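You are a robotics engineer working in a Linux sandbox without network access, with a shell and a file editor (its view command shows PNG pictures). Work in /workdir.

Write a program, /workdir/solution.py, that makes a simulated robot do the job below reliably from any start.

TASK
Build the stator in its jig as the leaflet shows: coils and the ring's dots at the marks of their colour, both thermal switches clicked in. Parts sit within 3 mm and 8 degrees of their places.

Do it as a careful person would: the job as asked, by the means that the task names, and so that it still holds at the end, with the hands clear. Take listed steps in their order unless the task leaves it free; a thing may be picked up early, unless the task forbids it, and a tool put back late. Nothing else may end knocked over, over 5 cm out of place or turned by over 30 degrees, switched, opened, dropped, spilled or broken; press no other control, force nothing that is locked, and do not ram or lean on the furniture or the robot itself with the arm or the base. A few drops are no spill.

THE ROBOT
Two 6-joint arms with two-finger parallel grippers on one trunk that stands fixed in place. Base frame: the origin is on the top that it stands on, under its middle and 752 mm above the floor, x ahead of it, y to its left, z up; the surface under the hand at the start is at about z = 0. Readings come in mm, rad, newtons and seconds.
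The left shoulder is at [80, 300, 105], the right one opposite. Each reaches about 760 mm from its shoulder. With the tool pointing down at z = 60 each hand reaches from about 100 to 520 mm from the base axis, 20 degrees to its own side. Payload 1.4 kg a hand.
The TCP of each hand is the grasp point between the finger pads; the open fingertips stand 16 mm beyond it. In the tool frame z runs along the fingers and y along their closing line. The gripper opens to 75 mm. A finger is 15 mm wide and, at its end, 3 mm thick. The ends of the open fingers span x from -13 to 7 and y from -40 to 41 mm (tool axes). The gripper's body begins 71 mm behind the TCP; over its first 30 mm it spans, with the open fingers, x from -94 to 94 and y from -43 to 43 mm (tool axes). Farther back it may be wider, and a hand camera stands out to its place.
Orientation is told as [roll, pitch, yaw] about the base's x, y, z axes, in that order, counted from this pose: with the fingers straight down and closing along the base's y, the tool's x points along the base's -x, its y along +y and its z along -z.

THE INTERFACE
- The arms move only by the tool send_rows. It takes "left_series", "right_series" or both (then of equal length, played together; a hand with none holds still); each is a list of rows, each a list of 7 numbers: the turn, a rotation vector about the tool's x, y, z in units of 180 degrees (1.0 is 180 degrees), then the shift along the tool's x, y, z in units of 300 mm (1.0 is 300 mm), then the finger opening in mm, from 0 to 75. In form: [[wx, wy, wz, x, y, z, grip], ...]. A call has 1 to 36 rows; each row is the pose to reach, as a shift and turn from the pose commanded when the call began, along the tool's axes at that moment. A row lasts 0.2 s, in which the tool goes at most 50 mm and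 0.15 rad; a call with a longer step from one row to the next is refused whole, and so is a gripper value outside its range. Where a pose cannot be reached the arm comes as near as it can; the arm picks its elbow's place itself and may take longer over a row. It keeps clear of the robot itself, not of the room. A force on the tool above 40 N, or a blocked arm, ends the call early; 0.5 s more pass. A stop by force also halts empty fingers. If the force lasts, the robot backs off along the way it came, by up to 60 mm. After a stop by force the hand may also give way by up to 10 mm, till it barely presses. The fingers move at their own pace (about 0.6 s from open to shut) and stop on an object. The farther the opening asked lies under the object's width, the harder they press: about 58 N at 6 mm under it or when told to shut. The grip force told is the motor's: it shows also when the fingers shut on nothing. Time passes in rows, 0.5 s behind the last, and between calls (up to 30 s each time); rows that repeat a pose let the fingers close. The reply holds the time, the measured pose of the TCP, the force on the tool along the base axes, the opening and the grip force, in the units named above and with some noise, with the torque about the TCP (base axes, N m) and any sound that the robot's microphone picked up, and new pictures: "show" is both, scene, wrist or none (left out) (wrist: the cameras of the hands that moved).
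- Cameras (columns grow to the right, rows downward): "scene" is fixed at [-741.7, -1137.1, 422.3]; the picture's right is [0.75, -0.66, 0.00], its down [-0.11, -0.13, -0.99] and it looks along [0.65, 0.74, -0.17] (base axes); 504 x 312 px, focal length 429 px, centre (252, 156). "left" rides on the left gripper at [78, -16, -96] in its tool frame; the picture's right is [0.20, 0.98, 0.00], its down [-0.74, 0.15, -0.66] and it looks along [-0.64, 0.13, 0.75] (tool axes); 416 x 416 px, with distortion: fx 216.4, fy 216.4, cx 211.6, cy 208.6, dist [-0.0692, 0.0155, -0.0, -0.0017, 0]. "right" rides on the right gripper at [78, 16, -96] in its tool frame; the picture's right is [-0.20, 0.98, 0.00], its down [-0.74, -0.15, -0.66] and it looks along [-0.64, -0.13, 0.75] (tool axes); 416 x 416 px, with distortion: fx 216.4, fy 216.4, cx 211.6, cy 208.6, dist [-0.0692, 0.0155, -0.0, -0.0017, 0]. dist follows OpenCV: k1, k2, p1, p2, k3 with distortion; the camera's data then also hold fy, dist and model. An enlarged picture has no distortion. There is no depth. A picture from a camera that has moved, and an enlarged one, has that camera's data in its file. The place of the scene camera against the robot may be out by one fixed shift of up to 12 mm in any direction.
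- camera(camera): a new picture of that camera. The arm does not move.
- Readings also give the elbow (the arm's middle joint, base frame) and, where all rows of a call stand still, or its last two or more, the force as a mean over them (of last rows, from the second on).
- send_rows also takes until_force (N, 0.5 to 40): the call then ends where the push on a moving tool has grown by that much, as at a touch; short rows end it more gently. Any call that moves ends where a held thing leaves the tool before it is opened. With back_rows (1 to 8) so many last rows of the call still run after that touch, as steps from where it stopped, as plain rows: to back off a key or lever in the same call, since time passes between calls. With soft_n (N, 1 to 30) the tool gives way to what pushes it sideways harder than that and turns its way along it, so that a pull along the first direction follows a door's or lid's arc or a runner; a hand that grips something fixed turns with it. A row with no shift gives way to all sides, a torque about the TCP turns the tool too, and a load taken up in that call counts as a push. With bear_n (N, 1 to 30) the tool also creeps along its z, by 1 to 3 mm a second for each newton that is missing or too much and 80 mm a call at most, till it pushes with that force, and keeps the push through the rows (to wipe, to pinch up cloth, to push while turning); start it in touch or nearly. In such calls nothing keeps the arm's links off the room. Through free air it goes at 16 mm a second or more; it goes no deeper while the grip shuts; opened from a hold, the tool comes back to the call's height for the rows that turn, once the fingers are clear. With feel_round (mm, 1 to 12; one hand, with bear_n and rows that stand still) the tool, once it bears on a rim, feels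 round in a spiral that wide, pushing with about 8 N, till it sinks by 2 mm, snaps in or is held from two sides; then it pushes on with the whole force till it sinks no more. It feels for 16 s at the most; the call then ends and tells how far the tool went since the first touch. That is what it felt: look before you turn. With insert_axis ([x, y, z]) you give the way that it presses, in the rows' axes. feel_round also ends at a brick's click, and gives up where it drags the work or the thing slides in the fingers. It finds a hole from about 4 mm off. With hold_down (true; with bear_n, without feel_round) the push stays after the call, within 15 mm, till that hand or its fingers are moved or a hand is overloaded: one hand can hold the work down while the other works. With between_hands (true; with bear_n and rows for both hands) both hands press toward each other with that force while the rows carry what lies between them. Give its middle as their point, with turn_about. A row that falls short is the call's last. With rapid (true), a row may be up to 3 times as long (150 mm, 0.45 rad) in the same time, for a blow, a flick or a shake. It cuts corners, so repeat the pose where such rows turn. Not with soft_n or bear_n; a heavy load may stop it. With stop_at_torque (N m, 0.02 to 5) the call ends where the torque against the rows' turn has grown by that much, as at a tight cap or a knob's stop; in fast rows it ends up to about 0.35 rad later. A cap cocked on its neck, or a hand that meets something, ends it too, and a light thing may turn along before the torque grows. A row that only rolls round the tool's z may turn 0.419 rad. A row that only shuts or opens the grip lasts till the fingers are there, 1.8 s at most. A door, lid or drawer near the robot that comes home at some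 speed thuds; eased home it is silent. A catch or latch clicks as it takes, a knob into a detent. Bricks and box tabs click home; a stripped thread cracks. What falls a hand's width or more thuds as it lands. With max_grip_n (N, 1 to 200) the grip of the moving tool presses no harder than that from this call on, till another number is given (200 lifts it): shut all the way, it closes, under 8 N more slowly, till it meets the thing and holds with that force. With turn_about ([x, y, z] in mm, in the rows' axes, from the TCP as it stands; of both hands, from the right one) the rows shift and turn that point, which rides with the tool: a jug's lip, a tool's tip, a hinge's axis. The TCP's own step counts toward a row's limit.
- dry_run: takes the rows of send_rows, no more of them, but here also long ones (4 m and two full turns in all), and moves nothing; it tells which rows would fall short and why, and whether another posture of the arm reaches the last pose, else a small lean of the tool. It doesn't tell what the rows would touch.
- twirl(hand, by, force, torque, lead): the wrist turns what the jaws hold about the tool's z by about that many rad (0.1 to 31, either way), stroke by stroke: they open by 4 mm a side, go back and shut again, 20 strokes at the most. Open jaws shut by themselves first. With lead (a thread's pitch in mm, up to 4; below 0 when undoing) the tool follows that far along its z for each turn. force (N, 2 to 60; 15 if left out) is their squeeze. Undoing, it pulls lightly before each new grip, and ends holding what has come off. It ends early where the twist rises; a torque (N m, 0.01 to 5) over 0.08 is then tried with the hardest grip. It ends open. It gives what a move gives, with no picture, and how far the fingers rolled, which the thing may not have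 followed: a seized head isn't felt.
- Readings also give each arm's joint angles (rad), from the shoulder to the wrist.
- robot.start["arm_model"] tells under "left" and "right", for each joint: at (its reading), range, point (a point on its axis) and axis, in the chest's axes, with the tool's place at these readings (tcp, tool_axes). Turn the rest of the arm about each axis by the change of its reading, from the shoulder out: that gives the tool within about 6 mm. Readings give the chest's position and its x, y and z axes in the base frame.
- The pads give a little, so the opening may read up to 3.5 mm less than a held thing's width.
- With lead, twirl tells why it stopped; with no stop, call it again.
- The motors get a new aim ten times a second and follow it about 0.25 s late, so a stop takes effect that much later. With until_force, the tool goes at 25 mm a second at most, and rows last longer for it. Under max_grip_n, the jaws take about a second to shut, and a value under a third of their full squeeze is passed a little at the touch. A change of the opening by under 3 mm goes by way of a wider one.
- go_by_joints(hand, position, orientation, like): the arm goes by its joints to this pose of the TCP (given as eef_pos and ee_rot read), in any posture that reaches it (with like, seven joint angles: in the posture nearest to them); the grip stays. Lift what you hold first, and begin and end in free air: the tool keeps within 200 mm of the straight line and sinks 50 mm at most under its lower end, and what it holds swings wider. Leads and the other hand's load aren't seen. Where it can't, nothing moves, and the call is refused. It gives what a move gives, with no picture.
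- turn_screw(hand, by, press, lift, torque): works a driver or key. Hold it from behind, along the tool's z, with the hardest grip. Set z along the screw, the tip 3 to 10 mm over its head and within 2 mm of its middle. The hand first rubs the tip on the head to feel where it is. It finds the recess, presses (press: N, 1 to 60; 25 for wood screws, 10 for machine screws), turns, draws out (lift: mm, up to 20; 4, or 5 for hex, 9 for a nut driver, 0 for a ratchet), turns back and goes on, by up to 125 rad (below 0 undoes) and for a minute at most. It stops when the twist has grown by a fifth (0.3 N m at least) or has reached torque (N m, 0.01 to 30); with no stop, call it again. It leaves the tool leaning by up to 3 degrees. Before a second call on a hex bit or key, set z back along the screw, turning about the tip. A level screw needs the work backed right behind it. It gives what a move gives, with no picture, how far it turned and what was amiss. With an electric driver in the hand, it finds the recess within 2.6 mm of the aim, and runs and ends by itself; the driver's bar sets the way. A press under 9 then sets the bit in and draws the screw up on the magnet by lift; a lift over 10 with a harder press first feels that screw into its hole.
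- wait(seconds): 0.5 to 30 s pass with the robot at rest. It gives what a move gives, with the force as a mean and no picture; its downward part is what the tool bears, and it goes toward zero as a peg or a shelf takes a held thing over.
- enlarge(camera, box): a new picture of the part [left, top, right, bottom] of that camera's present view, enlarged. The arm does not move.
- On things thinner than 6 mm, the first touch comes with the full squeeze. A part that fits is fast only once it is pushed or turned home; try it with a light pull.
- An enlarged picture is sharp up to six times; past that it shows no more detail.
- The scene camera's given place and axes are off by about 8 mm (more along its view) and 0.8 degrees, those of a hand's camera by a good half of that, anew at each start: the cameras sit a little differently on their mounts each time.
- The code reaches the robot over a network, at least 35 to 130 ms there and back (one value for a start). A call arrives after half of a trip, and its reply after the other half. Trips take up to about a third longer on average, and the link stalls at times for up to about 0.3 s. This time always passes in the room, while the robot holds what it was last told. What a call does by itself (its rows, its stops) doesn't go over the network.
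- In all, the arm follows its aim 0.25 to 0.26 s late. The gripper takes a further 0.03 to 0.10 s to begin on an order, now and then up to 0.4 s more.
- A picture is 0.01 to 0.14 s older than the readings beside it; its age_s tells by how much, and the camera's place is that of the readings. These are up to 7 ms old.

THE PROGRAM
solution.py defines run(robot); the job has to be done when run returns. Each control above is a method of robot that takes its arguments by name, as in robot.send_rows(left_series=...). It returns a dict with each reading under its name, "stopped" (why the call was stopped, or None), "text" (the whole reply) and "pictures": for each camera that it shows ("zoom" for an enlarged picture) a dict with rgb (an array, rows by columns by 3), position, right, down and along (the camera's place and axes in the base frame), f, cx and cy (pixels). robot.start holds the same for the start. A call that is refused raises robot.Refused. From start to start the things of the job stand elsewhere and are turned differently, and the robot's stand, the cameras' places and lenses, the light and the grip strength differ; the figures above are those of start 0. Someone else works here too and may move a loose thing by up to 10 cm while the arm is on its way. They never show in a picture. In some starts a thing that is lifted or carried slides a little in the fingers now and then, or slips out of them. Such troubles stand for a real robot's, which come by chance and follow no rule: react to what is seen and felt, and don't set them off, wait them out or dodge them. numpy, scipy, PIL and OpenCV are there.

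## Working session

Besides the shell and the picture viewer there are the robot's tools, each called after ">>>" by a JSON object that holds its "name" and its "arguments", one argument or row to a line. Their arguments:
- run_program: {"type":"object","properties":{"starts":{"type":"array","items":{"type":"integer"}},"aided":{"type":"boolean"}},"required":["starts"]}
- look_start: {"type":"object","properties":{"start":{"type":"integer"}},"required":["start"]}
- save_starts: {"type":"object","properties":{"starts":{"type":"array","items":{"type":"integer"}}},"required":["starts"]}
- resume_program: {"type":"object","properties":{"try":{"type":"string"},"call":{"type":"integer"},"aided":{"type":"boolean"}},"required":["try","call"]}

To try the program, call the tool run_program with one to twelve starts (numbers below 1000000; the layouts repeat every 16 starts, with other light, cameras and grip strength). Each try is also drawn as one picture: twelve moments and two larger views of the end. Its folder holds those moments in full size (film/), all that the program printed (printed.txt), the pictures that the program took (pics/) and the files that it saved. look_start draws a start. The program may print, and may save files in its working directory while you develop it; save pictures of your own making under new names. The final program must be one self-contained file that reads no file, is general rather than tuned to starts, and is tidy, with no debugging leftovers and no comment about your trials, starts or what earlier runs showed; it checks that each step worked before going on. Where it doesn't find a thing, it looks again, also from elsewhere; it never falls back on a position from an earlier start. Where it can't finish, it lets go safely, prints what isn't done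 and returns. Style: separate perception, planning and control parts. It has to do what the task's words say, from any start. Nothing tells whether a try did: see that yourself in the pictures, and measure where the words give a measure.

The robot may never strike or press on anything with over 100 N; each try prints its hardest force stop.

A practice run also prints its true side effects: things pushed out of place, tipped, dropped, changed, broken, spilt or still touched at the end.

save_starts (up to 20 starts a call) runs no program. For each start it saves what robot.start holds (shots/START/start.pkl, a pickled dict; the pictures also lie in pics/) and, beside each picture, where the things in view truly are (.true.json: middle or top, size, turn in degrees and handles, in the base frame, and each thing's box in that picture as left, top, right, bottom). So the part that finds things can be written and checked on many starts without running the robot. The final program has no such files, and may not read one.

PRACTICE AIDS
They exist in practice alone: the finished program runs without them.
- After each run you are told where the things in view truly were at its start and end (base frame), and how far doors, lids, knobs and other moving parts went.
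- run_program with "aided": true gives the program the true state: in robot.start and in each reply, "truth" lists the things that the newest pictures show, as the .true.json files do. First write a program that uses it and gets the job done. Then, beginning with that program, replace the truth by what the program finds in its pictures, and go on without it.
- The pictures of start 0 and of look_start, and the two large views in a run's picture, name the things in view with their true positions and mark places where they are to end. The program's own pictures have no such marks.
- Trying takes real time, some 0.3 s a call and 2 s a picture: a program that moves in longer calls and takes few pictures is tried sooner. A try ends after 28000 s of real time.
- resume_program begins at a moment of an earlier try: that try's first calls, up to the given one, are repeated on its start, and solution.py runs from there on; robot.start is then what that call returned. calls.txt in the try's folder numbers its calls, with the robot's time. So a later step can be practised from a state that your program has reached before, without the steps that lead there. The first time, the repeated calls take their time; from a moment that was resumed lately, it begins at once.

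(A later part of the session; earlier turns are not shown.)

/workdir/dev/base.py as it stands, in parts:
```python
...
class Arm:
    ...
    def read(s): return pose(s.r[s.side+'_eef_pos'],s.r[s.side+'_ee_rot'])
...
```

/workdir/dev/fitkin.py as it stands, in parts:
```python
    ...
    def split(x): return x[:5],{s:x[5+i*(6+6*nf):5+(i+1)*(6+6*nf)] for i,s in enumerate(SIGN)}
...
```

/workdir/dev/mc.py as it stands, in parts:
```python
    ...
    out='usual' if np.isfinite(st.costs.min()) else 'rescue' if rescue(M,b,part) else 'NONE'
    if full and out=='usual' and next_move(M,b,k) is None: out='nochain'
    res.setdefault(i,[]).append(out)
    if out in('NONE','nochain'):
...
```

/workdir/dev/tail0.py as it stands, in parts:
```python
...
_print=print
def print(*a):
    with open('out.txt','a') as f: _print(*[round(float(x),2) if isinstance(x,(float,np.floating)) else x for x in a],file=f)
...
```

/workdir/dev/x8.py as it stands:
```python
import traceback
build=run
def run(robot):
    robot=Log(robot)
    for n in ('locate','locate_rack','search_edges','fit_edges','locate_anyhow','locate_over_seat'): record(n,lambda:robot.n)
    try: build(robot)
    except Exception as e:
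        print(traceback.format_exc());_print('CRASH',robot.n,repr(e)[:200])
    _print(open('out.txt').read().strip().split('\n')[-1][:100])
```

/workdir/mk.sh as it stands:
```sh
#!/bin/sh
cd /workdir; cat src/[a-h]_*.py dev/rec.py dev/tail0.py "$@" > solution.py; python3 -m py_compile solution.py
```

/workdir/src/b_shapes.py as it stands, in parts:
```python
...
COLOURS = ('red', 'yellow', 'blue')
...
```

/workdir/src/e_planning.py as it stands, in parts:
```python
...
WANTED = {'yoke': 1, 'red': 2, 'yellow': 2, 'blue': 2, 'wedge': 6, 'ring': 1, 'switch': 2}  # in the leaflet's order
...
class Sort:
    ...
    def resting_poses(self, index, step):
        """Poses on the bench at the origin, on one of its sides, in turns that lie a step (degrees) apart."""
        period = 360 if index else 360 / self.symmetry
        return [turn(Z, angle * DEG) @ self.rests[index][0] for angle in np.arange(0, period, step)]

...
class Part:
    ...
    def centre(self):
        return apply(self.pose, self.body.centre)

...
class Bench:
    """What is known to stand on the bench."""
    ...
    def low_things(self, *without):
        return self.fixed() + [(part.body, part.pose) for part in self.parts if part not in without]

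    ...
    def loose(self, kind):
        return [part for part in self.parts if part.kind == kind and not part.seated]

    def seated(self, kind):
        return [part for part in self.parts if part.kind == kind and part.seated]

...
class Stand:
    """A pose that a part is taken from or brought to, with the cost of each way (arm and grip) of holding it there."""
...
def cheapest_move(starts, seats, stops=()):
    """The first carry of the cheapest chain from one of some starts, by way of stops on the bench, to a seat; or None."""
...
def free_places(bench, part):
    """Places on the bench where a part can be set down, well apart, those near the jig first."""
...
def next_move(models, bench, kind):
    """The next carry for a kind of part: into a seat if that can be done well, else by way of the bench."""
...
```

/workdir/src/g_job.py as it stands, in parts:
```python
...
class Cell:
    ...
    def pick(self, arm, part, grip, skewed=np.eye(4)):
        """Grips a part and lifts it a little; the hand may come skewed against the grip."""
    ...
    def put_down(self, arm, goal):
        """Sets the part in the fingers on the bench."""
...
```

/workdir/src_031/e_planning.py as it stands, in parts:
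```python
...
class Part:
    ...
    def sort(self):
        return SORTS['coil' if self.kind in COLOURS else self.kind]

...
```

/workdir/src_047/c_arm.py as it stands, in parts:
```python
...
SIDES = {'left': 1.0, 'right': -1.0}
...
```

```bash
kill -- -$(cat /tmp/bash_jobs.1000/c8721d45fb22/pid); cd /workdir; python3 - <<'EOF'
s=open('dev/mc.py').read()
s=s.replace("    if full and out=='usual' and next_move(M,b,k) is None: out='nochain'\n","""    if full and out=='usual':
        t=time.time();m=next_move(M,b,k);print(n,i,part.centre.round(),m and (m.side,round(m.cost,1),m.is_final,m.grip.width),'%.0fs'%(time.time()-t),flush=True)
        if m is None: out='nochain'
""")
open('dev/mc.py','w').write(s)
EOF
(timeout 200 python3 dev/mc.py coil 30 1 full > /tmp/a.txt 2>&1 & timeout 200 python3 dev/mc.py coil 30 2 full > /tmp/b.txt 2>&1; wait); cat /tmp/a.txt /tmp/b.txt
```

```text
7 4 [319. 232.  13.] ('left', np.float64(9.0), False, 12) 5s
1 3 [309. 260.  13.] ('right', np.float64(10.2), False, 18) 6s
6 1 [341. 149.  13.] ('left', np.float64(15.2), False, 36.4) 12s
12 0 [161. 183.  32.] ('left', np.float64(2.4), True, 12) 0s
13 4 [309. 370.  13.] ('left', np.float64(9.1), False, 12) 5s
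14 1 [ 279. -161.   13.] ('right', np.float64(6.7), True, 12) 0s
7 3 [432. 338.  13.] ('left', np.float64(15.9), False, 46) 12s
13 0 [302. 315.  32.] ('left', np.float64(0.6), True, 12) 0s
8 0 [128. 118.  32.] ('right', np.float64(2.3), True, 18) 0s
1 1 [181.  87.  13.] ('left', np.float64(11.8), False, 12) 12s
1 3 [438. 230.  13.] ('left', np.float64(16.4), False, 46) 13s
9 0 [445. 322.  32.] ('left', np.float64(2.0), True, 12) 0s
14 3 [ 138. -150.   13.] ('right', np.float64(16.2), False, 27.7) 12s
1 1 [147.  47.  13.] ('left', np.float64(9.2), False, 12) 4s
14 4 [ 274. -219.   13.] ('left', np.float64(9.5), False, 12) 4s
1 1 [238.  35.  13.] ('left', np.float64(13.1), False, 12.4) 9s
0 2 [142. 109.  13.] ('right', np.float64(15.9), False, 18) 13s
6 1 [256.  64.  13.] ('left', np.float64(10.1), False, 12) 12s
6 3 [322. 108.  13.] ('right', np.float64(12.2), False, 18) 6s
12 0 [515.  88.  32.] ('left', np.float64(3.1), True, 18) 0s
8 3 [327.  91.  13.] ('right', np.float64(15.5), False, 26.4) 10s
8 3 [358. 393.  13.] ('left', np.float64(15.9), False, 26.4) 12s
8 0 [283. 105.  32.] ('right', np.float64(1.9), True, 12) 0s
1 4 [182.  67.  13.] ('right', np.float64(9.2), False, 12) 5s
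11 0 [533. 310.  32.] ('left', np.float64(1.8), True, 12) 0s
0 2 [179. 103.  13.] ('left', np.float64(10.9), False, 18) 5s
13 0 [296. 102.  40.] ('left', np.float64(0.7), True, 12) 0s
12 0 [417. 110.  32.] ('left', np.float64(1.9), True, 12) 0s
5 1 [475. 459.  13.] ('left', np.float64(12.6), False, 12) 12s
6 2 [299. 166.  13.] ('left', np.float64(15.8), False, 26.4) 12s
coil 0 {'usual': 9}
coil 1 {'usual': 7}
coil 2 {'usual': 3}
coil 3 {'usual': 7}
coil 4 {'usual': 4}
185 s
13 4 [356. 220.  13.] ('left', np.float64(6.1), True, 12) 0s
11 0 [290. 378.  32.] ('left', np.float64(2.2), True, 12) 1s
11 3 [337. 312.  13.] ('left', np.float64(15.4), True, 18) 10s
15 0 [425. 376.  32.] ('left', np.float64(1.1), True, 12) 0s
0 4 [438. 427.  13.] ('left', np.float64(14.4), False, 12) 11s
12 3 [361. 281.  13.] ('left', np.float64(10.0), False, 18) 6s
4 2 [18. 87. 13.] ('right', np.float64(16.1), False, 26.4) 17s
15 4 [210.  91.  13.] ('left', np.float64(6.1), True, 12) 0s
2 3 [249. 268.  13.] ('left', np.float64(9.7), False, 18) 5s
3 4 [381. 269.  13.] ('left', np.float64(13.1), False, 12) 12s
13 0 [366. 138.  32.] ('left', np.float64(0.8), True, 12) 0s
8 4 [180. 106.  13.] ('right', np.float64(8.7), False, 12) 5s
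0 0 [370. 302.  32.] ('left', np.float64(1.0), True, 12) 0s
8 0 [436. 182.  32.] ('left', np.float64(1.9), True, 12) 0s
1 4 [87. 98. 13.] ('left', np.float64(16.8), False, 12) 12s
8 3 [377. 305.  13.] ('left', np.float64(14.7), False, 26.4) 12s
13 3 [294. 330.  13.] ('left', np.float64(9.2), False, 18) 5s
1 0 [175.  -5.  32.] ('right', np.float64(0.8), True, 12) 0s
4 0 [97. 16. 32.] ('left', np.float64(1.1), True, 12) 0s
4 1 [-106.   49.   13.] ('left', np.float64(7.3), True, 12) 3s
14 2 [296. 176.  13.] ('left', np.float64(15.8), False, 18) 9s
2 0 [296. 169.  32.] ('left', np.float64(3.6), False, 12) 1s
13 2 [59. 87. 13.] ('right', np.float64(17.7), False, 46) 14s
8 3 [474. 288.  13.] ('left', np.float64(10.7), False, 18) 5s
13 0 [339. 199.  32.] ('left', np.float64(1.0), True, 12) 0s
11 1 [270. 405.  13.] ('left', np.float64(7.0), True, 12) 3s
5 3 [368. 332.  13.] ('left', np.float64(16.1), False, 46) 14s
9 4 [472. 383.  13.] ('left', np.float64(13.2), False, 12) 13s
0 4 [356. 356.  13.] ('left', np.float64(15.4), False, 36.4) 12s
0 1 [369. 348.  13.] ('left', np.float64(13.5), False, 36.4) 11s
coil 0 {'usual': 9}
coil 1 {'usual': 3}
coil 2 {'usual': 3}
coil 3 {'usual': 7}
coil 4 {'usual': 8}
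185 s
```

```bash
cd /workdir && cat dev/x13.py dev/cfg.py; cat > dev/x15.py <<'EOF'
_carry=carry;_TESTS=[(1,12.4),(2,46),(1,27.7),(1,36.4),(3,27.7),(4,36.4),(3,46)];_SEEN=[];_OFF=int(os.getcwd().split('start')[-1])
for _k in ('wedge','ring','switch'): del WANTED[_k]
def carry(cell,kind):
    b=cell.bench
    if kind in COLOURS and len(_SEEN)<=sum(len(b.seated(c)) for c in COLOURS):
        rest,width=_TESTS[(len(_SEEN)+_OFF)%7];part=b.loose(kind)[0];_SEEN.append(part)
        place=list(itertools.islice(free_places(b,part),4))[(len(_SEEN)+_OFF)%4]
        goals=[Stand(cell.models,b,part,place@p,b.low_things()) for p in part.sort.resting_poses(rest,45)]
        for g in goals: g.is_seat=True
        m=cheapest_move([Stand(cell.models,b,part,part.pose,b.low_things(part))],goals)
        _print('TEST',kind,rest,width,m and round(m.cost,1),cell.arms['left'].robot.n);print('== TEST',kind,rest,width)
        if m is None: return
        arm=cell.arms[m.side];cell.pick(arm,part,m.grip);cell.put_down(arm,m.goal)
        part.tolls={(s,g.key):25 for s in SIDES for g in part.sort.grips if g.width!=width}
        return
    _carry(cell,kind)
Bench.missing=lambda self:{kind for kind,count in WANTED.items() if sum(part.kind==kind for part in self.parts)<count}|({'wedge'} if self.rack is None else set())
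EOF
./mk.sh dev/x15.py dev/x8.py
```

```text
# own test drops: the fingers are opened at a random row of a carry
START=int(os.getcwd().split('start')[-1]);_rng=np.random.default_rng(START+1000*SEED);_done={}
_follow=Cell._follow_route
def _follow_route(self,arm,goal,opening=None,shake=0.0):
    load=arm.load
    if load and START in DROPS and _done.get(load.part.kind,0)<DROPS[START].get(load.part.kind,0) and not getattr(load.part,'was_dropped',0):
        waypoints=route(arm.model,self.bench,arm.joints,goal,arm.width,load)
        if waypoints is not None:
            _done[load.part.kind]=_done.get(load.part.kind,0)+1;load.part.was_dropped=1
            W=np.array([arm.joints]+waypoints);P=np.vstack([np.linspace(a,b,int(abs(a-b).max()/0.05)+2)[1:] for a,b in zip(W,W[1:])])
            k=int(len(P)*min(1,_rng.uniform(*SPAN)));k=max(k,1)
            arm.go(list(P[:k]));arm.load=None
            print('OWN DROP',load.part.kind,k,len(P),apply(arm.tool@load.pose,load.part.body.centre))
            arm.play([arm.holding(j) for j in list(P[k:k+3])+[P[min(k+2,len(P)-1)]]],load.grip.width+14);arm.set_fingers(0);arm.load=load
            if arm.is_empty: raise Failure('own drop')
    _follow(self,arm,goal,opening,shake)
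Cell._follow_route=_follow_route
_M=MISHAP;_LOST={}
def MISHAP(cell,kind,f):
    global _BAD
    if 'own drop' in str(f): return dump(cell,'state%d.pkl'%cell.arms['left'].robot.n)
    _BAD=0;_M(cell,kind,f)
    if 'nowhere' in str(f) or 'no way' in str(f):
        _LOST[kind]=_LOST.get(kind,0)+(1 if 'nowhere' in str(f) else 0.5)
        if _LOST[kind]>=1:
            _LOST[kind]=0;WANTED[kind]-=1;cell.bench.losses=[l for l in cell.bench.losses if l[0]!=kind];_print('GIVEN UP',kind);print('GIVEN UP',kind)
            if kind in('yoke','ring'): raise SystemError('dev abort')
SEED=0;SPAN=(0.3,0.9)
DROPS={s:dict(ring=1) for s in (96,99,101,109)}
```

>>> {"name": "run_program", "arguments": {
  "starts": [200,201,206,211]
}}

```text
start 200: the program ran to its end; ended at 1073 s after 498 calls; force stops 0; side effects: none; picture: runs/048_start200/film.png
truly, at the start (base frame, mm): stator yoke middle [410.0, 110.0, 14.0], turned 170.0 degrees; red coil middle [206.0, 61.0, 32.0], turned 36.0 degrees; slot wedge middle [400.0, -230.0, 33.0], turned 0.0 degrees; yellow coil middle [357.0, 308.0, 32.0], turned 134.0 degrees; slot wedge middle [400.0, -266.0, 33.0], turned 0.0 degrees; blue coil middle [280.0, 258.0, 32.0], turned 103.0 degrees; slot wedge middle [400.0, -302.0, 33.0], turned 0.0 degrees; red coil middle [457.0, 259.0, 32.0], turned -47.0 degrees; slot wedge middle [400.0, -338.0, 33.0], turned 0.0 degrees; yellow coil middle [196.0, 122.0, 32.0], turned 130.0 degrees; slot wedge middle [400.0, -374.0, 33.0], turned 0.0 degrees; blue coil middle [378.0, 409.0, 32.0], turned 164.0 degrees; slot wedge middle [400.0, -410.0, 33.0], turned 0.0 degrees; link ring middle [219.0, -222.0, 12.0], turned 159.0 degrees; thermal switch middle [315.0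, -253.0, 12.0], turned -142.0 degrees; thermal switch middle [211.0, -316.0, 12.0], turned -41.0 degrees
truly, at the end (base frame, mm): stator yoke middle [331.0, -60.0, 31.0], turned 150.0 degrees; red coil middle [330.0, -28.0, 40.0], turned 90.0 degrees; slot wedge middle [400.0, -230.0, 33.0], turned 0.0 degrees; yellow coil middle [302.0, -44.0, 40.0], turned 150.0 degrees; slot wedge middle [400.0, -266.0, 33.0], turned 0.0 degrees; blue coil middle [302.0, -77.0, 40.0], turned -150.0 degrees; slot wedge middle [400.0, -302.0, 33.0], turned 0.0 degrees; red coil middle [331.0, -93.0, 40.0], turned -90.0 degrees; slot wedge middle [400.0, -338.0, 33.0], turned 0.0 degrees; yellow coil middle [358.0, -76.0, 40.0], turned -29.0 degrees; slot wedge middle [400.0, -374.0, 33.0], turned 0.0 degrees; blue coil middle [358.0, -44.0, 40.0], turned 30.0 degrees; slot wedge middle [400.0, -410.0, 33.0], turned 0.0 degrees; link ring middle [219.0, -222.0, 12.0], turned 159.0 degrees; thermal switch middle [314.0, -254.0, 12.0], turned -139.0 degrees; thermal switch middle [211.0, -316.0, 12.0], turned -41.0 degrees
TEST red 3 27.7 None 148
TEST red 4 36.4 None 178
TEST yellow 3 46 None 262
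TEST yellow 1 12.4 6.0 293
350 yellow stopped in row 6 (right hand): the held thing left the tool; the commanded pose is now the [('r', array([ 314., -224.,   45.]))]
371 yellow the place is taken [('r', array([ 227., -193.,  123.]))]
TEST blue 2 46 None 421
TEST blue 1 27.7 None 453
the stator is built

start 201: the program ran to its end; ended at 997 s after 434 calls; force stops 0; side effects: none; picture: runs/048_start201/film.png
truly, at the start (base frame, mm): stator yoke middle [388.0, 147.0, 14.0], turned 74.0 degrees; red coil middle [187.0, -7.0, 32.0], turned 101.0 degrees; slot wedge middle [400.0, -230.0, 33.0], turned 0.0 degrees; yellow coil middle [470.0, 337.0, 32.0], turned 160.0 degrees; slot wedge middle [400.0, -266.0, 33.0], turned 0.0 degrees; blue coil middle [267.0, 129.0, 32.0], turned -10.0 degrees; slot wedge middle [400.0, -302.0, 33.0], turned 0.0 degrees; red coil middle [301.0, 266.0, 32.0], turned 99.0 degrees; slot wedge middle [400.0, -338.0, 33.0], turned 0.0 degrees; yellow coil middle [188.0, 174.0, 32.0], turned 172.0 degrees; slot wedge middle [400.0, -374.0, 33.0], turned 0.0 degrees; blue coil middle [304.0, 326.0, 32.0], turned 118.0 degrees; slot wedge middle [400.0, -410.0, 33.0], turned 0.0 degrees; link ring middle [179.0, -270.0, 12.0], turned 17.0 degrees; thermal switch middle [292.0, -428.0, 12.0], turned 34.0 degrees; thermal switch middle [257.0, -486.0, 12.0], turned 142.0 degrees
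truly, at the end (base frame, mm): stator yoke middle [330.0, -59.0, 31.0], turned 31.0 degrees; red coil middle [330.0, -92.0, 40.0], turned -90.0 degrees; slot wedge middle [400.0, -230.0, 33.0], turned 0.0 degrees; yellow coil middle [302.0, -44.0, 40.0], turned 150.0 degrees; slot wedge middle [400.0, -266.0, 33.0], turned 0.0 degrees; blue coil middle [357.0, -43.0, 40.0], turned 31.0 degrees; slot wedge middle [400.0, -302.0, 33.0], turned 0.0 degrees; red coil middle [330.0, -28.0, 40.0], turned 91.0 degrees; slot wedge middle [400.0, -338.0, 33.0], turned 0.0 degrees; yellow coil middle [358.0, -75.0, 40.0], turned -32.0 degrees; slot wedge middle [400.0, -374.0, 33.0], turned 0.0 degrees; blue coil middle [302.0, -76.0, 40.0], turned -149.0 degrees; slot wedge middle [400.0, -410.0, 33.0], turned 0.0 degrees; link ring middle [179.0, -270.0, 12.0], turned 17.0 degrees; thermal switch middle [292.0, -428.0, 12.0], turned 34.0 degrees; thermal switch middle [257.0, -486.0, 12.0], turned 142.0 degrees
98 yoke it is not where it was [('l', array([354., 172.,  65.]))]
TEST red 4 36.4 6.6 130
TEST red 3 46 None 178
TEST yellow 1 12.4 None 231
242 yellow stopped in row 8 (left hand): the held thing left the tool; the commanded pose is now the  [('l', array([247.,  92., 178.]))]
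TEST yellow 2 46 None 277
TEST blue 1 27.7 None 306
TEST blue 1 36.4 5.9 342
368 blue it is not where it was [('l', array([238.,  70.,  50.]))]
the stator is built

start 206: the program ran to its end; ended at 958 s after 422 calls; force stops 0; side effects: none; picture: runs/048_start206/film.png
truly, at the start (base frame, mm): stator yoke middle [341.0, -19.0, 14.0], turned -39.0 degrees; red coil middle [306.0, -192.0, 32.0], turned 160.0 degrees; slot wedge middle [587.0, -233.0, 33.0], turned 45.0 degrees; yellow coil middle [189.0, 120.0, 32.0], turned -3.0 degrees; slot wedge middle [612.0, -259.0, 33.0], turned 45.0 degrees; blue coil middle [148.0, -121.0, 32.0], turned -46.0 degrees; slot wedge middle [638.0, -284.0, 33.0], turned 45.0 degrees; red coil middle [313.0, 148.0, 32.0], turned 155.0 degrees; slot wedge middle [663.0, -310.0, 33.0], turned 45.0 degrees; yellow coil middle [271.0, -132.0, 32.0], turned 117.0 degrees; slot wedge middle [689.0, -335.0, 33.0], turned 45.0 degrees; blue coil middle [58.0, -137.0, 32.0], turned 22.0 degrees; slot wedge middle [714.0, -361.0, 33.0], turned 45.0 degrees; link ring middle [425.0, -351.0, 12.0], turned -83.0 degrees; thermal switch middle [475.0, -440.0, 12.0], turned -148.0 degrees; thermal switch middle [389.0, -488.0, 12.0], turned 26.0 degrees
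truly, at the end (base frame, mm): stator yoke middle [417.0, -162.0, 31.0], turned -45.0 degrees; red coil middle [440.0, -185.0, 40.0], turned -45.0 degrees; slot wedge middle [587.0, -233.0, 33.0], turned 45.0 degrees; yellow coil middle [448.0, -154.0, 40.0], turned 15.0 degrees; slot wedge middle [612.0, -259.0, 33.0], turned 45.0 degrees; blue coil middle [409.0, -194.0, 40.0], turned -105.0 degrees; slot wedge middle [638.0, -284.0, 33.0], turned 45.0 degrees; red coil middle [394.0, -139.0, 40.0], turned 135.0 degrees; slot wedge middle [663.0, -310.0, 33.0], turned 45.0 degrees; yellow coil middle [386.0, -170.0, 40.0], turned -165.0 degrees; slot wedge middle [689.0, -335.0, 33.0], turned 45.0 degrees; blue coil middle [425.0, -131.0, 40.0], turned 75.0 degrees; slot wedge middle [714.0, -361.0, 33.0], turned 45.0 degrees; link ring middle [425.0, -351.0, 12.0], turned -83.0 degrees; thermal switch middle [475.0, -440.0, 12.0], turned -148.0 degrees; thermal switch middle [389.0, -488.0, 12.0], turned 26.0 degrees
TEST red 1 36.4 6.4 116
TEST red 3 27.7 8.2 161
TEST yellow 4 36.4 6.5 253
TEST yellow 3 46 None 296
310 yellow stopped in row 9 (right hand): the held thing left the tool; the commanded pose is now the [('r', array([328., -47.,  42.]))]
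TEST blue 1 12.4 None 370
TEST blue 2 46 None 395
the stator is built

start 211: the program ran to its end; ended at 1652 s after 709 calls; force stops 0; side effects: none; picture: runs/048_start211/film.png
truly, at the start (base frame, mm): stator yoke middle [411.0, 163.0, 14.0], turned -95.0 degrees; red coil middle [299.0, 171.0, 32.0], turned -113.0 degrees; slot wedge middle [400.0, -180.0, 33.0], turned 0.0 degrees; yellow coil middle [279.0, 304.0, 32.0], turned -120.0 degrees; slot wedge middle [400.0, -216.0, 33.0], turned 0.0 degrees; blue coil middle [156.0, 277.0, 32.0], turned 70.0 degrees; slot wedge middle [400.0, -252.0, 33.0], turned 0.0 degrees; red coil middle [449.0, 271.0, 32.0], turned -143.0 degrees; slot wedge middle [400.0, -288.0, 33.0], turned 0.0 degrees; yellow coil middle [224.0, 144.0, 32.0], turned -157.0 degrees; slot wedge middle [400.0, -324.0, 33.0], turned 0.0 degrees; blue coil middle [352.0, 298.0, 32.0], turned 170.0 degrees; slot wedge middle [400.0, -360.0, 33.0], turned 0.0 degrees; link ring middle [198.0, -117.0, 12.0], turned -121.0 degrees; thermal switch middle [279.0, -296.0, 12.0], turned -35.0 degrees; leaflet middle [623.0, -54.0, 133.0], turned -95.0 degrees
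truly, at the end (base frame, mm): stator yoke middle [330.0, -10.0, 31.0], turned -150.0 degrees; red coil middle [330.0, -42.0, 40.0], turned -89.0 degrees; slot wedge middle [400.0, -180.0, 33.0], turned 0.0 degrees; yellow coil middle [302.0, 7.0, 40.0], turned 150.0 degrees; slot wedge middle [400.0, -216.0, 33.0], turned 0.0 degrees; blue coil middle [358.0, 7.0, 40.0], turned 30.0 degrees; slot wedge middle [400.0, -252.0, 33.0], turned 0.0 degrees; red coil middle [330.0, 22.0, 40.0], turned 90.0 degrees; slot wedge middle [400.0, -288.0, 33.0], turned 0.0 degrees; yellow coil middle [359.0, -26.0, 40.0], turned -30.0 degrees; slot wedge middle [400.0, -324.0, 33.0], turned 0.0 degrees; blue coil middle [303.0, -26.0, 40.0], turned -151.0 degrees; slot wedge middle [400.0, -360.0, 33.0], turned 0.0 degrees; link ring middle [198.0, -117.0, 12.0], turned -121.0 degrees; thermal switch middle [320.0, -187.0, 4.0], turned 5.0 degrees; thermal switch middle [270.0, -308.0, 4.0], turned -36.0 degrees
110 yoke it has left the fingers [('l', array([374., 178.,  75.]))]
TEST red 2 46 None 143
TEST red 1 27.7 6.9 172
200 red it is not where it was [('r', array([ 300., -148.,   62.]))]
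225 red the place is taken [('r', array([ 178., -114.,  122.]))]
TEST yellow 1 36.4 6.4 295
308 yellow stopped in row 12 (right hand): the held thing left the tool; the commanded pose is now th [('r', array([275., -62., 150.]))]
437 yellow it does not go in [('l', array([297.,   4., 144.]))]
439 yellow stopped in row 4 (left hand): the held thing left the tool; the commanded pose is now the  [('l', array([286.,  14., 157.]))]
470 yellow it is not where it was [('r', array([162.,  21.,  61.]))]
493 yellow no grip [('r', array([162.,  16.,  44.]))]
497 yellow it is not where it was [('l', array([163.,  18.,  65.]))]
TEST yellow 3 27.7 None 556
TEST blue 4 36.4 None 633
TEST blue 3 46 None 664
the stator is built
```

```bash
cd /workdir && f(){ grep -vE "world|guide|offset|slips|fit |seated" runs/048_start$1/out.txt | sed 's/array//g;s/np.float64//g' | tr -s ' ' | cut -c1-150 | awk "/$2/{f=1} /$3/{if(f)exit} f"; }; f 200 'TEST red 4' 'TEST yellow 3'; echo ....; f 200 'TEST yellow 1' 'TEST blue'
```

```text
== TEST red 4 36.4
== red left 1.73 True 0 [440.63 265.63 31.69] [-0.17 0. -0.98] 12 178
 inspect 0.82 [ 2.37 -4.03 -0. -0.02 -0.06 1.5 ]
 inspect 0.85 [-0.09 -0.81 -0.05 0.02 -0.05 -0.07]
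 inspect 0.83 [ 0.26 1.78 -0.35 0.01 -0.02 -0. ]
 at grip [ 1.34 -1.12 2.48 0.32 0.17 0.07]
 inspect 0.84 [-0.06 -0.92 0.17 0.01 -0. 0.03]
 at grip [ 1.57 -1.11 0.44 0.26 0.26 -0.14]
 hold [ 1.34 -0.19 0.22 0.59 0.21 -0.17] width 11.4
 hold [ 1.4 -0.02 0.11 0.87 0.16 -0.25] width 11.4
 hold [ 1.4 -0.02 0.11 0.87 0.16 -0.25] width 11.4
 hold [ 1.4 -0.02 0.11 0.87 0.16 -0.25] width 11.4
 hold [ 1.4 -0.02 0.11 0.87 0.16 -0.25] width 11.4
 hold [ 1.4 -0.02 0.11 0.87 0.16 -0.25] width 11.4
 hold [ 1.4 -0.02 0.11 0.87 0.16 -0.25] width 11.4
 hold [ 1.48 0.23 -0.81 0.29 5. -0.32] width 11.4
# 262 done red 36 423
....
== TEST yellow 1 12.4
 inspect 0.8 [ 1.3 2.12 -0.79 0.05 -0.09 -0.54]
 inspect 0.81 [ 0.24 -0.94 -0.18 0.07 -0.04 0.06]
 inspect 0.76 [ 0.14 -0.81 0.05 0.06 -0.02 -0.06]
 at grip [-2.58 0.82 -0.08 0.1 -0.51 0.12]
 hold [-3.33 -0.13 -0.68 -0.06 -0.54 0.21] width 11.4
 hold [-3.32 -0.09 -0.7 -0.09 -0.59 0.35] width 11.4
 down [ 0.61 -1.04 -0.29 -0.33 0.24 0.15]
== yellow right 14.49 False 0 [460. -60. 13.19] [ 0.24 -0. -0.97] 12.4 313
 inspect 0.52 [ 0.54 0.44 -0.26 0.03 -0.02 -0.43]
 inspect 0.56 [ 0.32 -0.19 0. 0.07 -0.03 -0.06]
 inspect 0.54 [-0.41 0.47 -0.25 0.01 -0.01 0.09]
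 at grip [-1.43 2.09 3.1 -0.55 0.03 -0.22]
 inspect 0.52 [-0.12 0.24 -0.27 0.05 -0. 0.03]
 at grip [-0.83 1.23 1.05 -0.23 0.01 -0.3 ]
 hold [-0.86 -0.14 1.66 0.02 -0.01 -0.19] width 11.6
 hold [-1.2 0.02 2.01 -0.05 -0.06 -0.06] width 11.6
 down [-1. -0.18 1.51 0.07 0.35 -0.14]
== yellow right 6.98 True 0 [ 300. -200. 13.19] [ 0.5 -0. -0.87] 12 335
 inspect 0.58 [ 0.1 -1.76 0.2 -0.03 -0.01 -0.95]
 inspect 0.59 [-0.14 0.29 0.19 -0.04 -0. 0. ]
 inspect 0.36 [ 0.83 0.01 -0.27 -0.01 0. 0.28]
 at grip [-11.65 -7.67 9.44 2.14 -3.09 0.72]
 inspect 0.39 [ 1. -0.68 -0.17 -0.01 -0. 0.24]
 at grip [-10.96 -7.81 9.02 2.49 -3.52 0.88]
 inspect 0.4 [ 1.06 -1.44 -0.36 -0.01 -0. 0.22]
 at grip [-10.47 -8.01 8.79 3.17 -4.36 1.01]
 inspect 0.41 [ 0.88 -0.98 -0.38 -0.03 -0. 0.28]
 at grip [-10.54 -7.89 8.81 3.83 -5.21 1.39]
TEXT 349 ['stopped in row 6 (right hand): the held thing left the tool; the commanded pose is now the measured one'] ['stopped in row 6 (right hand)']
yellow: stopped in row 6 (right hand): the held thing left the tool; the commanded pose is now the measured one
 inspect 0.93 [ 0.22 0.58 -0. -0.08 0.02 0.05]
 examine yellow [ 312.48 -217.76 30. ] 0.53 (([ 322.21, -196.88, 14.26]), ([0.53, 0.84, 0.06]), (7.4839023380896705)) 358
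== yellow right 9.63 False 0 [ 322.21 -196.88 14.26] [-0.5 -0.53 -0.68] 18 358
 inspect 0.6 [-0.87 0.17 -1.21 2.31 1.75 0.85]
 inspect 0.56 [ 0.67 -0.24 -0.42 0.13 0.14 0.24]
 inspect 0.54 [0.28 0.02 0.15 0.09 0.13 0.09]
 at grip [ 1.18 -0.07 0.1 -0.12 0.06 -0.07]
 touched [ 0.29 -1.14 0.96 0.08 -0.11 0.13]
 hold [ 0.29 0. 0.96 0. -0.11 0. ] width 17.4
yellow: the place is taken
 hold [ 0.29 0. 0.96 0. -0.11 0. ] width 17.4
 down [ 3.31 2.04 1.2 0.11 -0.55 0.23]
== yellow right 1.86 True 0 [320. 100. 31.5] [-0.17 0. -0.98] 12 381
 inspect 0.78 [-3.53 2.68 0.13 0.01 0.04 -2.67]
 inspect 0.81 [-0.03 -0.2 0.12 0.02 -0.02 -0.03]
 inspect 0.74 [ 0.04 -0.13 -0.22 0.05 -0.01 -0.03]
 at grip [ 0.15 0.81 3.75 -0.15 0.22 0.05]
 inspect 0.74 [-0.91 0.67 0.12 0.03 -0.02 0.04]
 at grip [ 1.71 1.77 2.22 -0.3 0.44 0.09]
 inspect 0.72 [ 0.83 -0.62 -0.23 0.05 -0.02 -0. ]
 at grip [ 0.92 0.04 -0.36 -0.18 0.14 0.15]
 hold [ 0.33 -0.03 -1.81 -0.22 0.09 0.07] width 11.3
 hold [ 0.32 -0.1 -1.86 -0.3 0.06 0.09] width 11.3
 hold [ 0.28 -0.1 -1.8 -0.38 0.04 0.15] width 11.3
# 421 done yellow 85 757
```

```bash
cd /workdir && for s in 200 201 206 211; do echo $s; grep -E "^==|^[a-z]+:|examine|down|width [0-9.]+$" runs/048_start$s/out.txt | sed 's/array//g;s/np.float64//g' | tr -s ' ' | cut -c1-130 | awk '/hold/{if(!h){printf "   %s\n",$0};h=1;next}{h=0;print}' | awk '/^==/{show=($0~/TEST/||$(NF-1)>12.1&&$(NF-1)!=18)} /^[a-z]+:/{print;next} show'; done
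```

```text
200
== TEST red 3 27.7
== TEST red 4 36.4
== TEST yellow 3 46
== TEST yellow 1 12.4
    hold [-3.33 -0.13 -0.68 -0.06 -0.54 0.21] width 11.4
 down [ 0.61 -1.04 -0.29 -0.33 0.24 0.15]
== yellow right 14.49 False 0 [460. -60. 13.19] [ 0.24 -0. -0.97] 12.4 313
    hold [-0.86 -0.14 1.66 0.02 -0.01 -0.19] width 11.6
 down [-1. -0.18 1.51 0.07 0.35 -0.14]
yellow: stopped in row 6 (right hand): the held thing left the tool; the commanded pose is now the measured one
yellow: the place is taken
== TEST blue 2 46
== TEST blue 1 27.7
201
yoke: it is not where it was
== TEST red 4 36.4
    hold [-0.07 0.12 0.65 0.04 0.16 0.09] width 11.0
 down [-0.89 1.21 0.78 0.03 -0.18 0.25]
== TEST red 3 46
== red right 14.51 False 0 [ 320. -220. 13.19] [-0. 0. -1.] 36.4 178
    hold [ 0.79 -0.03 0.9 -0.04 0. 0.3 ] width 37.8
 down [ 1. 2.01 0.96 -0.12 -0.04 0.08]
== TEST yellow 1 12.4
yellow: stopped in row 8 (left hand): the held thing left the tool; the commanded pose is now the measured one
== TEST yellow 2 46
== TEST blue 1 27.7
== TEST blue 1 36.4
    hold [-1. -0.02 1.21 0. -0.76 -0.14] width 11.4
 down [-0.51 -1.46 0.96 -0.28 0.52 -0.07]
== blue left 16.71 False 0 [240. 80. 13.19] [ 0. 0. -1.] 36.4 362
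blue: it is not where it was
 examine blue [233.29 78.23 30. ] 0.68 (([237.96, 81.82, 13.5 ]), ([ 1., -0., 0.]), (-72.39135657360019)) 375
206
== TEST red 1 36.4
    hold [-1.94 -0.14 0.85 0.08 -0.61 -0.34] width 11.6
 down [ 0.33 -0.2 0.72 -0.05 0.24 0.05]
== TEST red 3 27.7
    hold [ 0.53 -0.13 0.76 0.01 0.08 -0.16] width 27.0
 down [ 1.92 -0.49 0.82 0.19 0.28 0.25]
== red right 17.28 False 0 [520. -60. 13.01] [-0.33 0. -0.94] 27.7 181
    hold [-1.27 -0.09 0.46 -0.13 -0.06 0.21] width 27.5
 down [ 1.79 -0.22 1.73 0.12 0.25 0.1 ]
== TEST yellow 4 36.4
    hold [ 0.14 0.19 -0.11 -0.01 0.22 0.05] width 11.5
 down [ 0.45 -0.74 0.79 -0.13 -0.44 0.21]
== TEST yellow 3 46
== yellow right 16.91 False 0 [ 320. -260. 13.19] [ 0. 0. -1.] 36.4 296
    hold [ 1.65 -0.14 -0.34 -0.25 0.37 0.2 ] width 37.7
yellow: stopped in row 9 (right hand): the held thing left the tool; the commanded pose is now the measured one
 examine yellow [303.46 -30.51 30. ] 0.75 (([320.85, -40.69, 14.58]), ([-1., -0., -0.]), (-4.220293949289649)) 317
== TEST blue 1 12.4
== TEST blue 2 46
211
yoke: it has left the fingers
== TEST red 2 46
== TEST red 1 27.7
    hold [ 0.92 -0.23 0.2 0.19 0.21 -0.39] width 11.3
 down [ 22.14 -2.84 -11.43 0.36 -4.73 1.63]
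== red right 15.16 False 0 [ 300. -160. 13.19] [ 0. -0. -1.] 27.7 196
red: it is not where it was
 examine red [ 306.76 -170.25 30. ] 0.51 (([ 309.71, -149.26, 17.22]), ([0.98, 0.04, 0.2 ]), (90.40063547139926)) 208
red: the place is taken
== TEST yellow 1 36.4
    hold [-0.16 -0.31 2.53 0.18 -0.17 -0.43] width 10.9
yellow: stopped in row 12 (right hand): the held thing left the tool; the commanded pose is now the measured one
 examine yellow [359.68 120.07 30. ] 0.87 (([349.64, 136.68, 11.79]), ([-1., 0., 0.]), (86.09108617784078)) 314
yellow: it does not go in
yellow: stopped in row 4 (left hand): the held thing left the tool; the commanded pose is now the measured one
yellow: it is not where it was
yellow: no grip
yellow: it is not where it was
== TEST yellow 3 27.7
== TEST blue 4 36.4
== TEST blue 3 46
```

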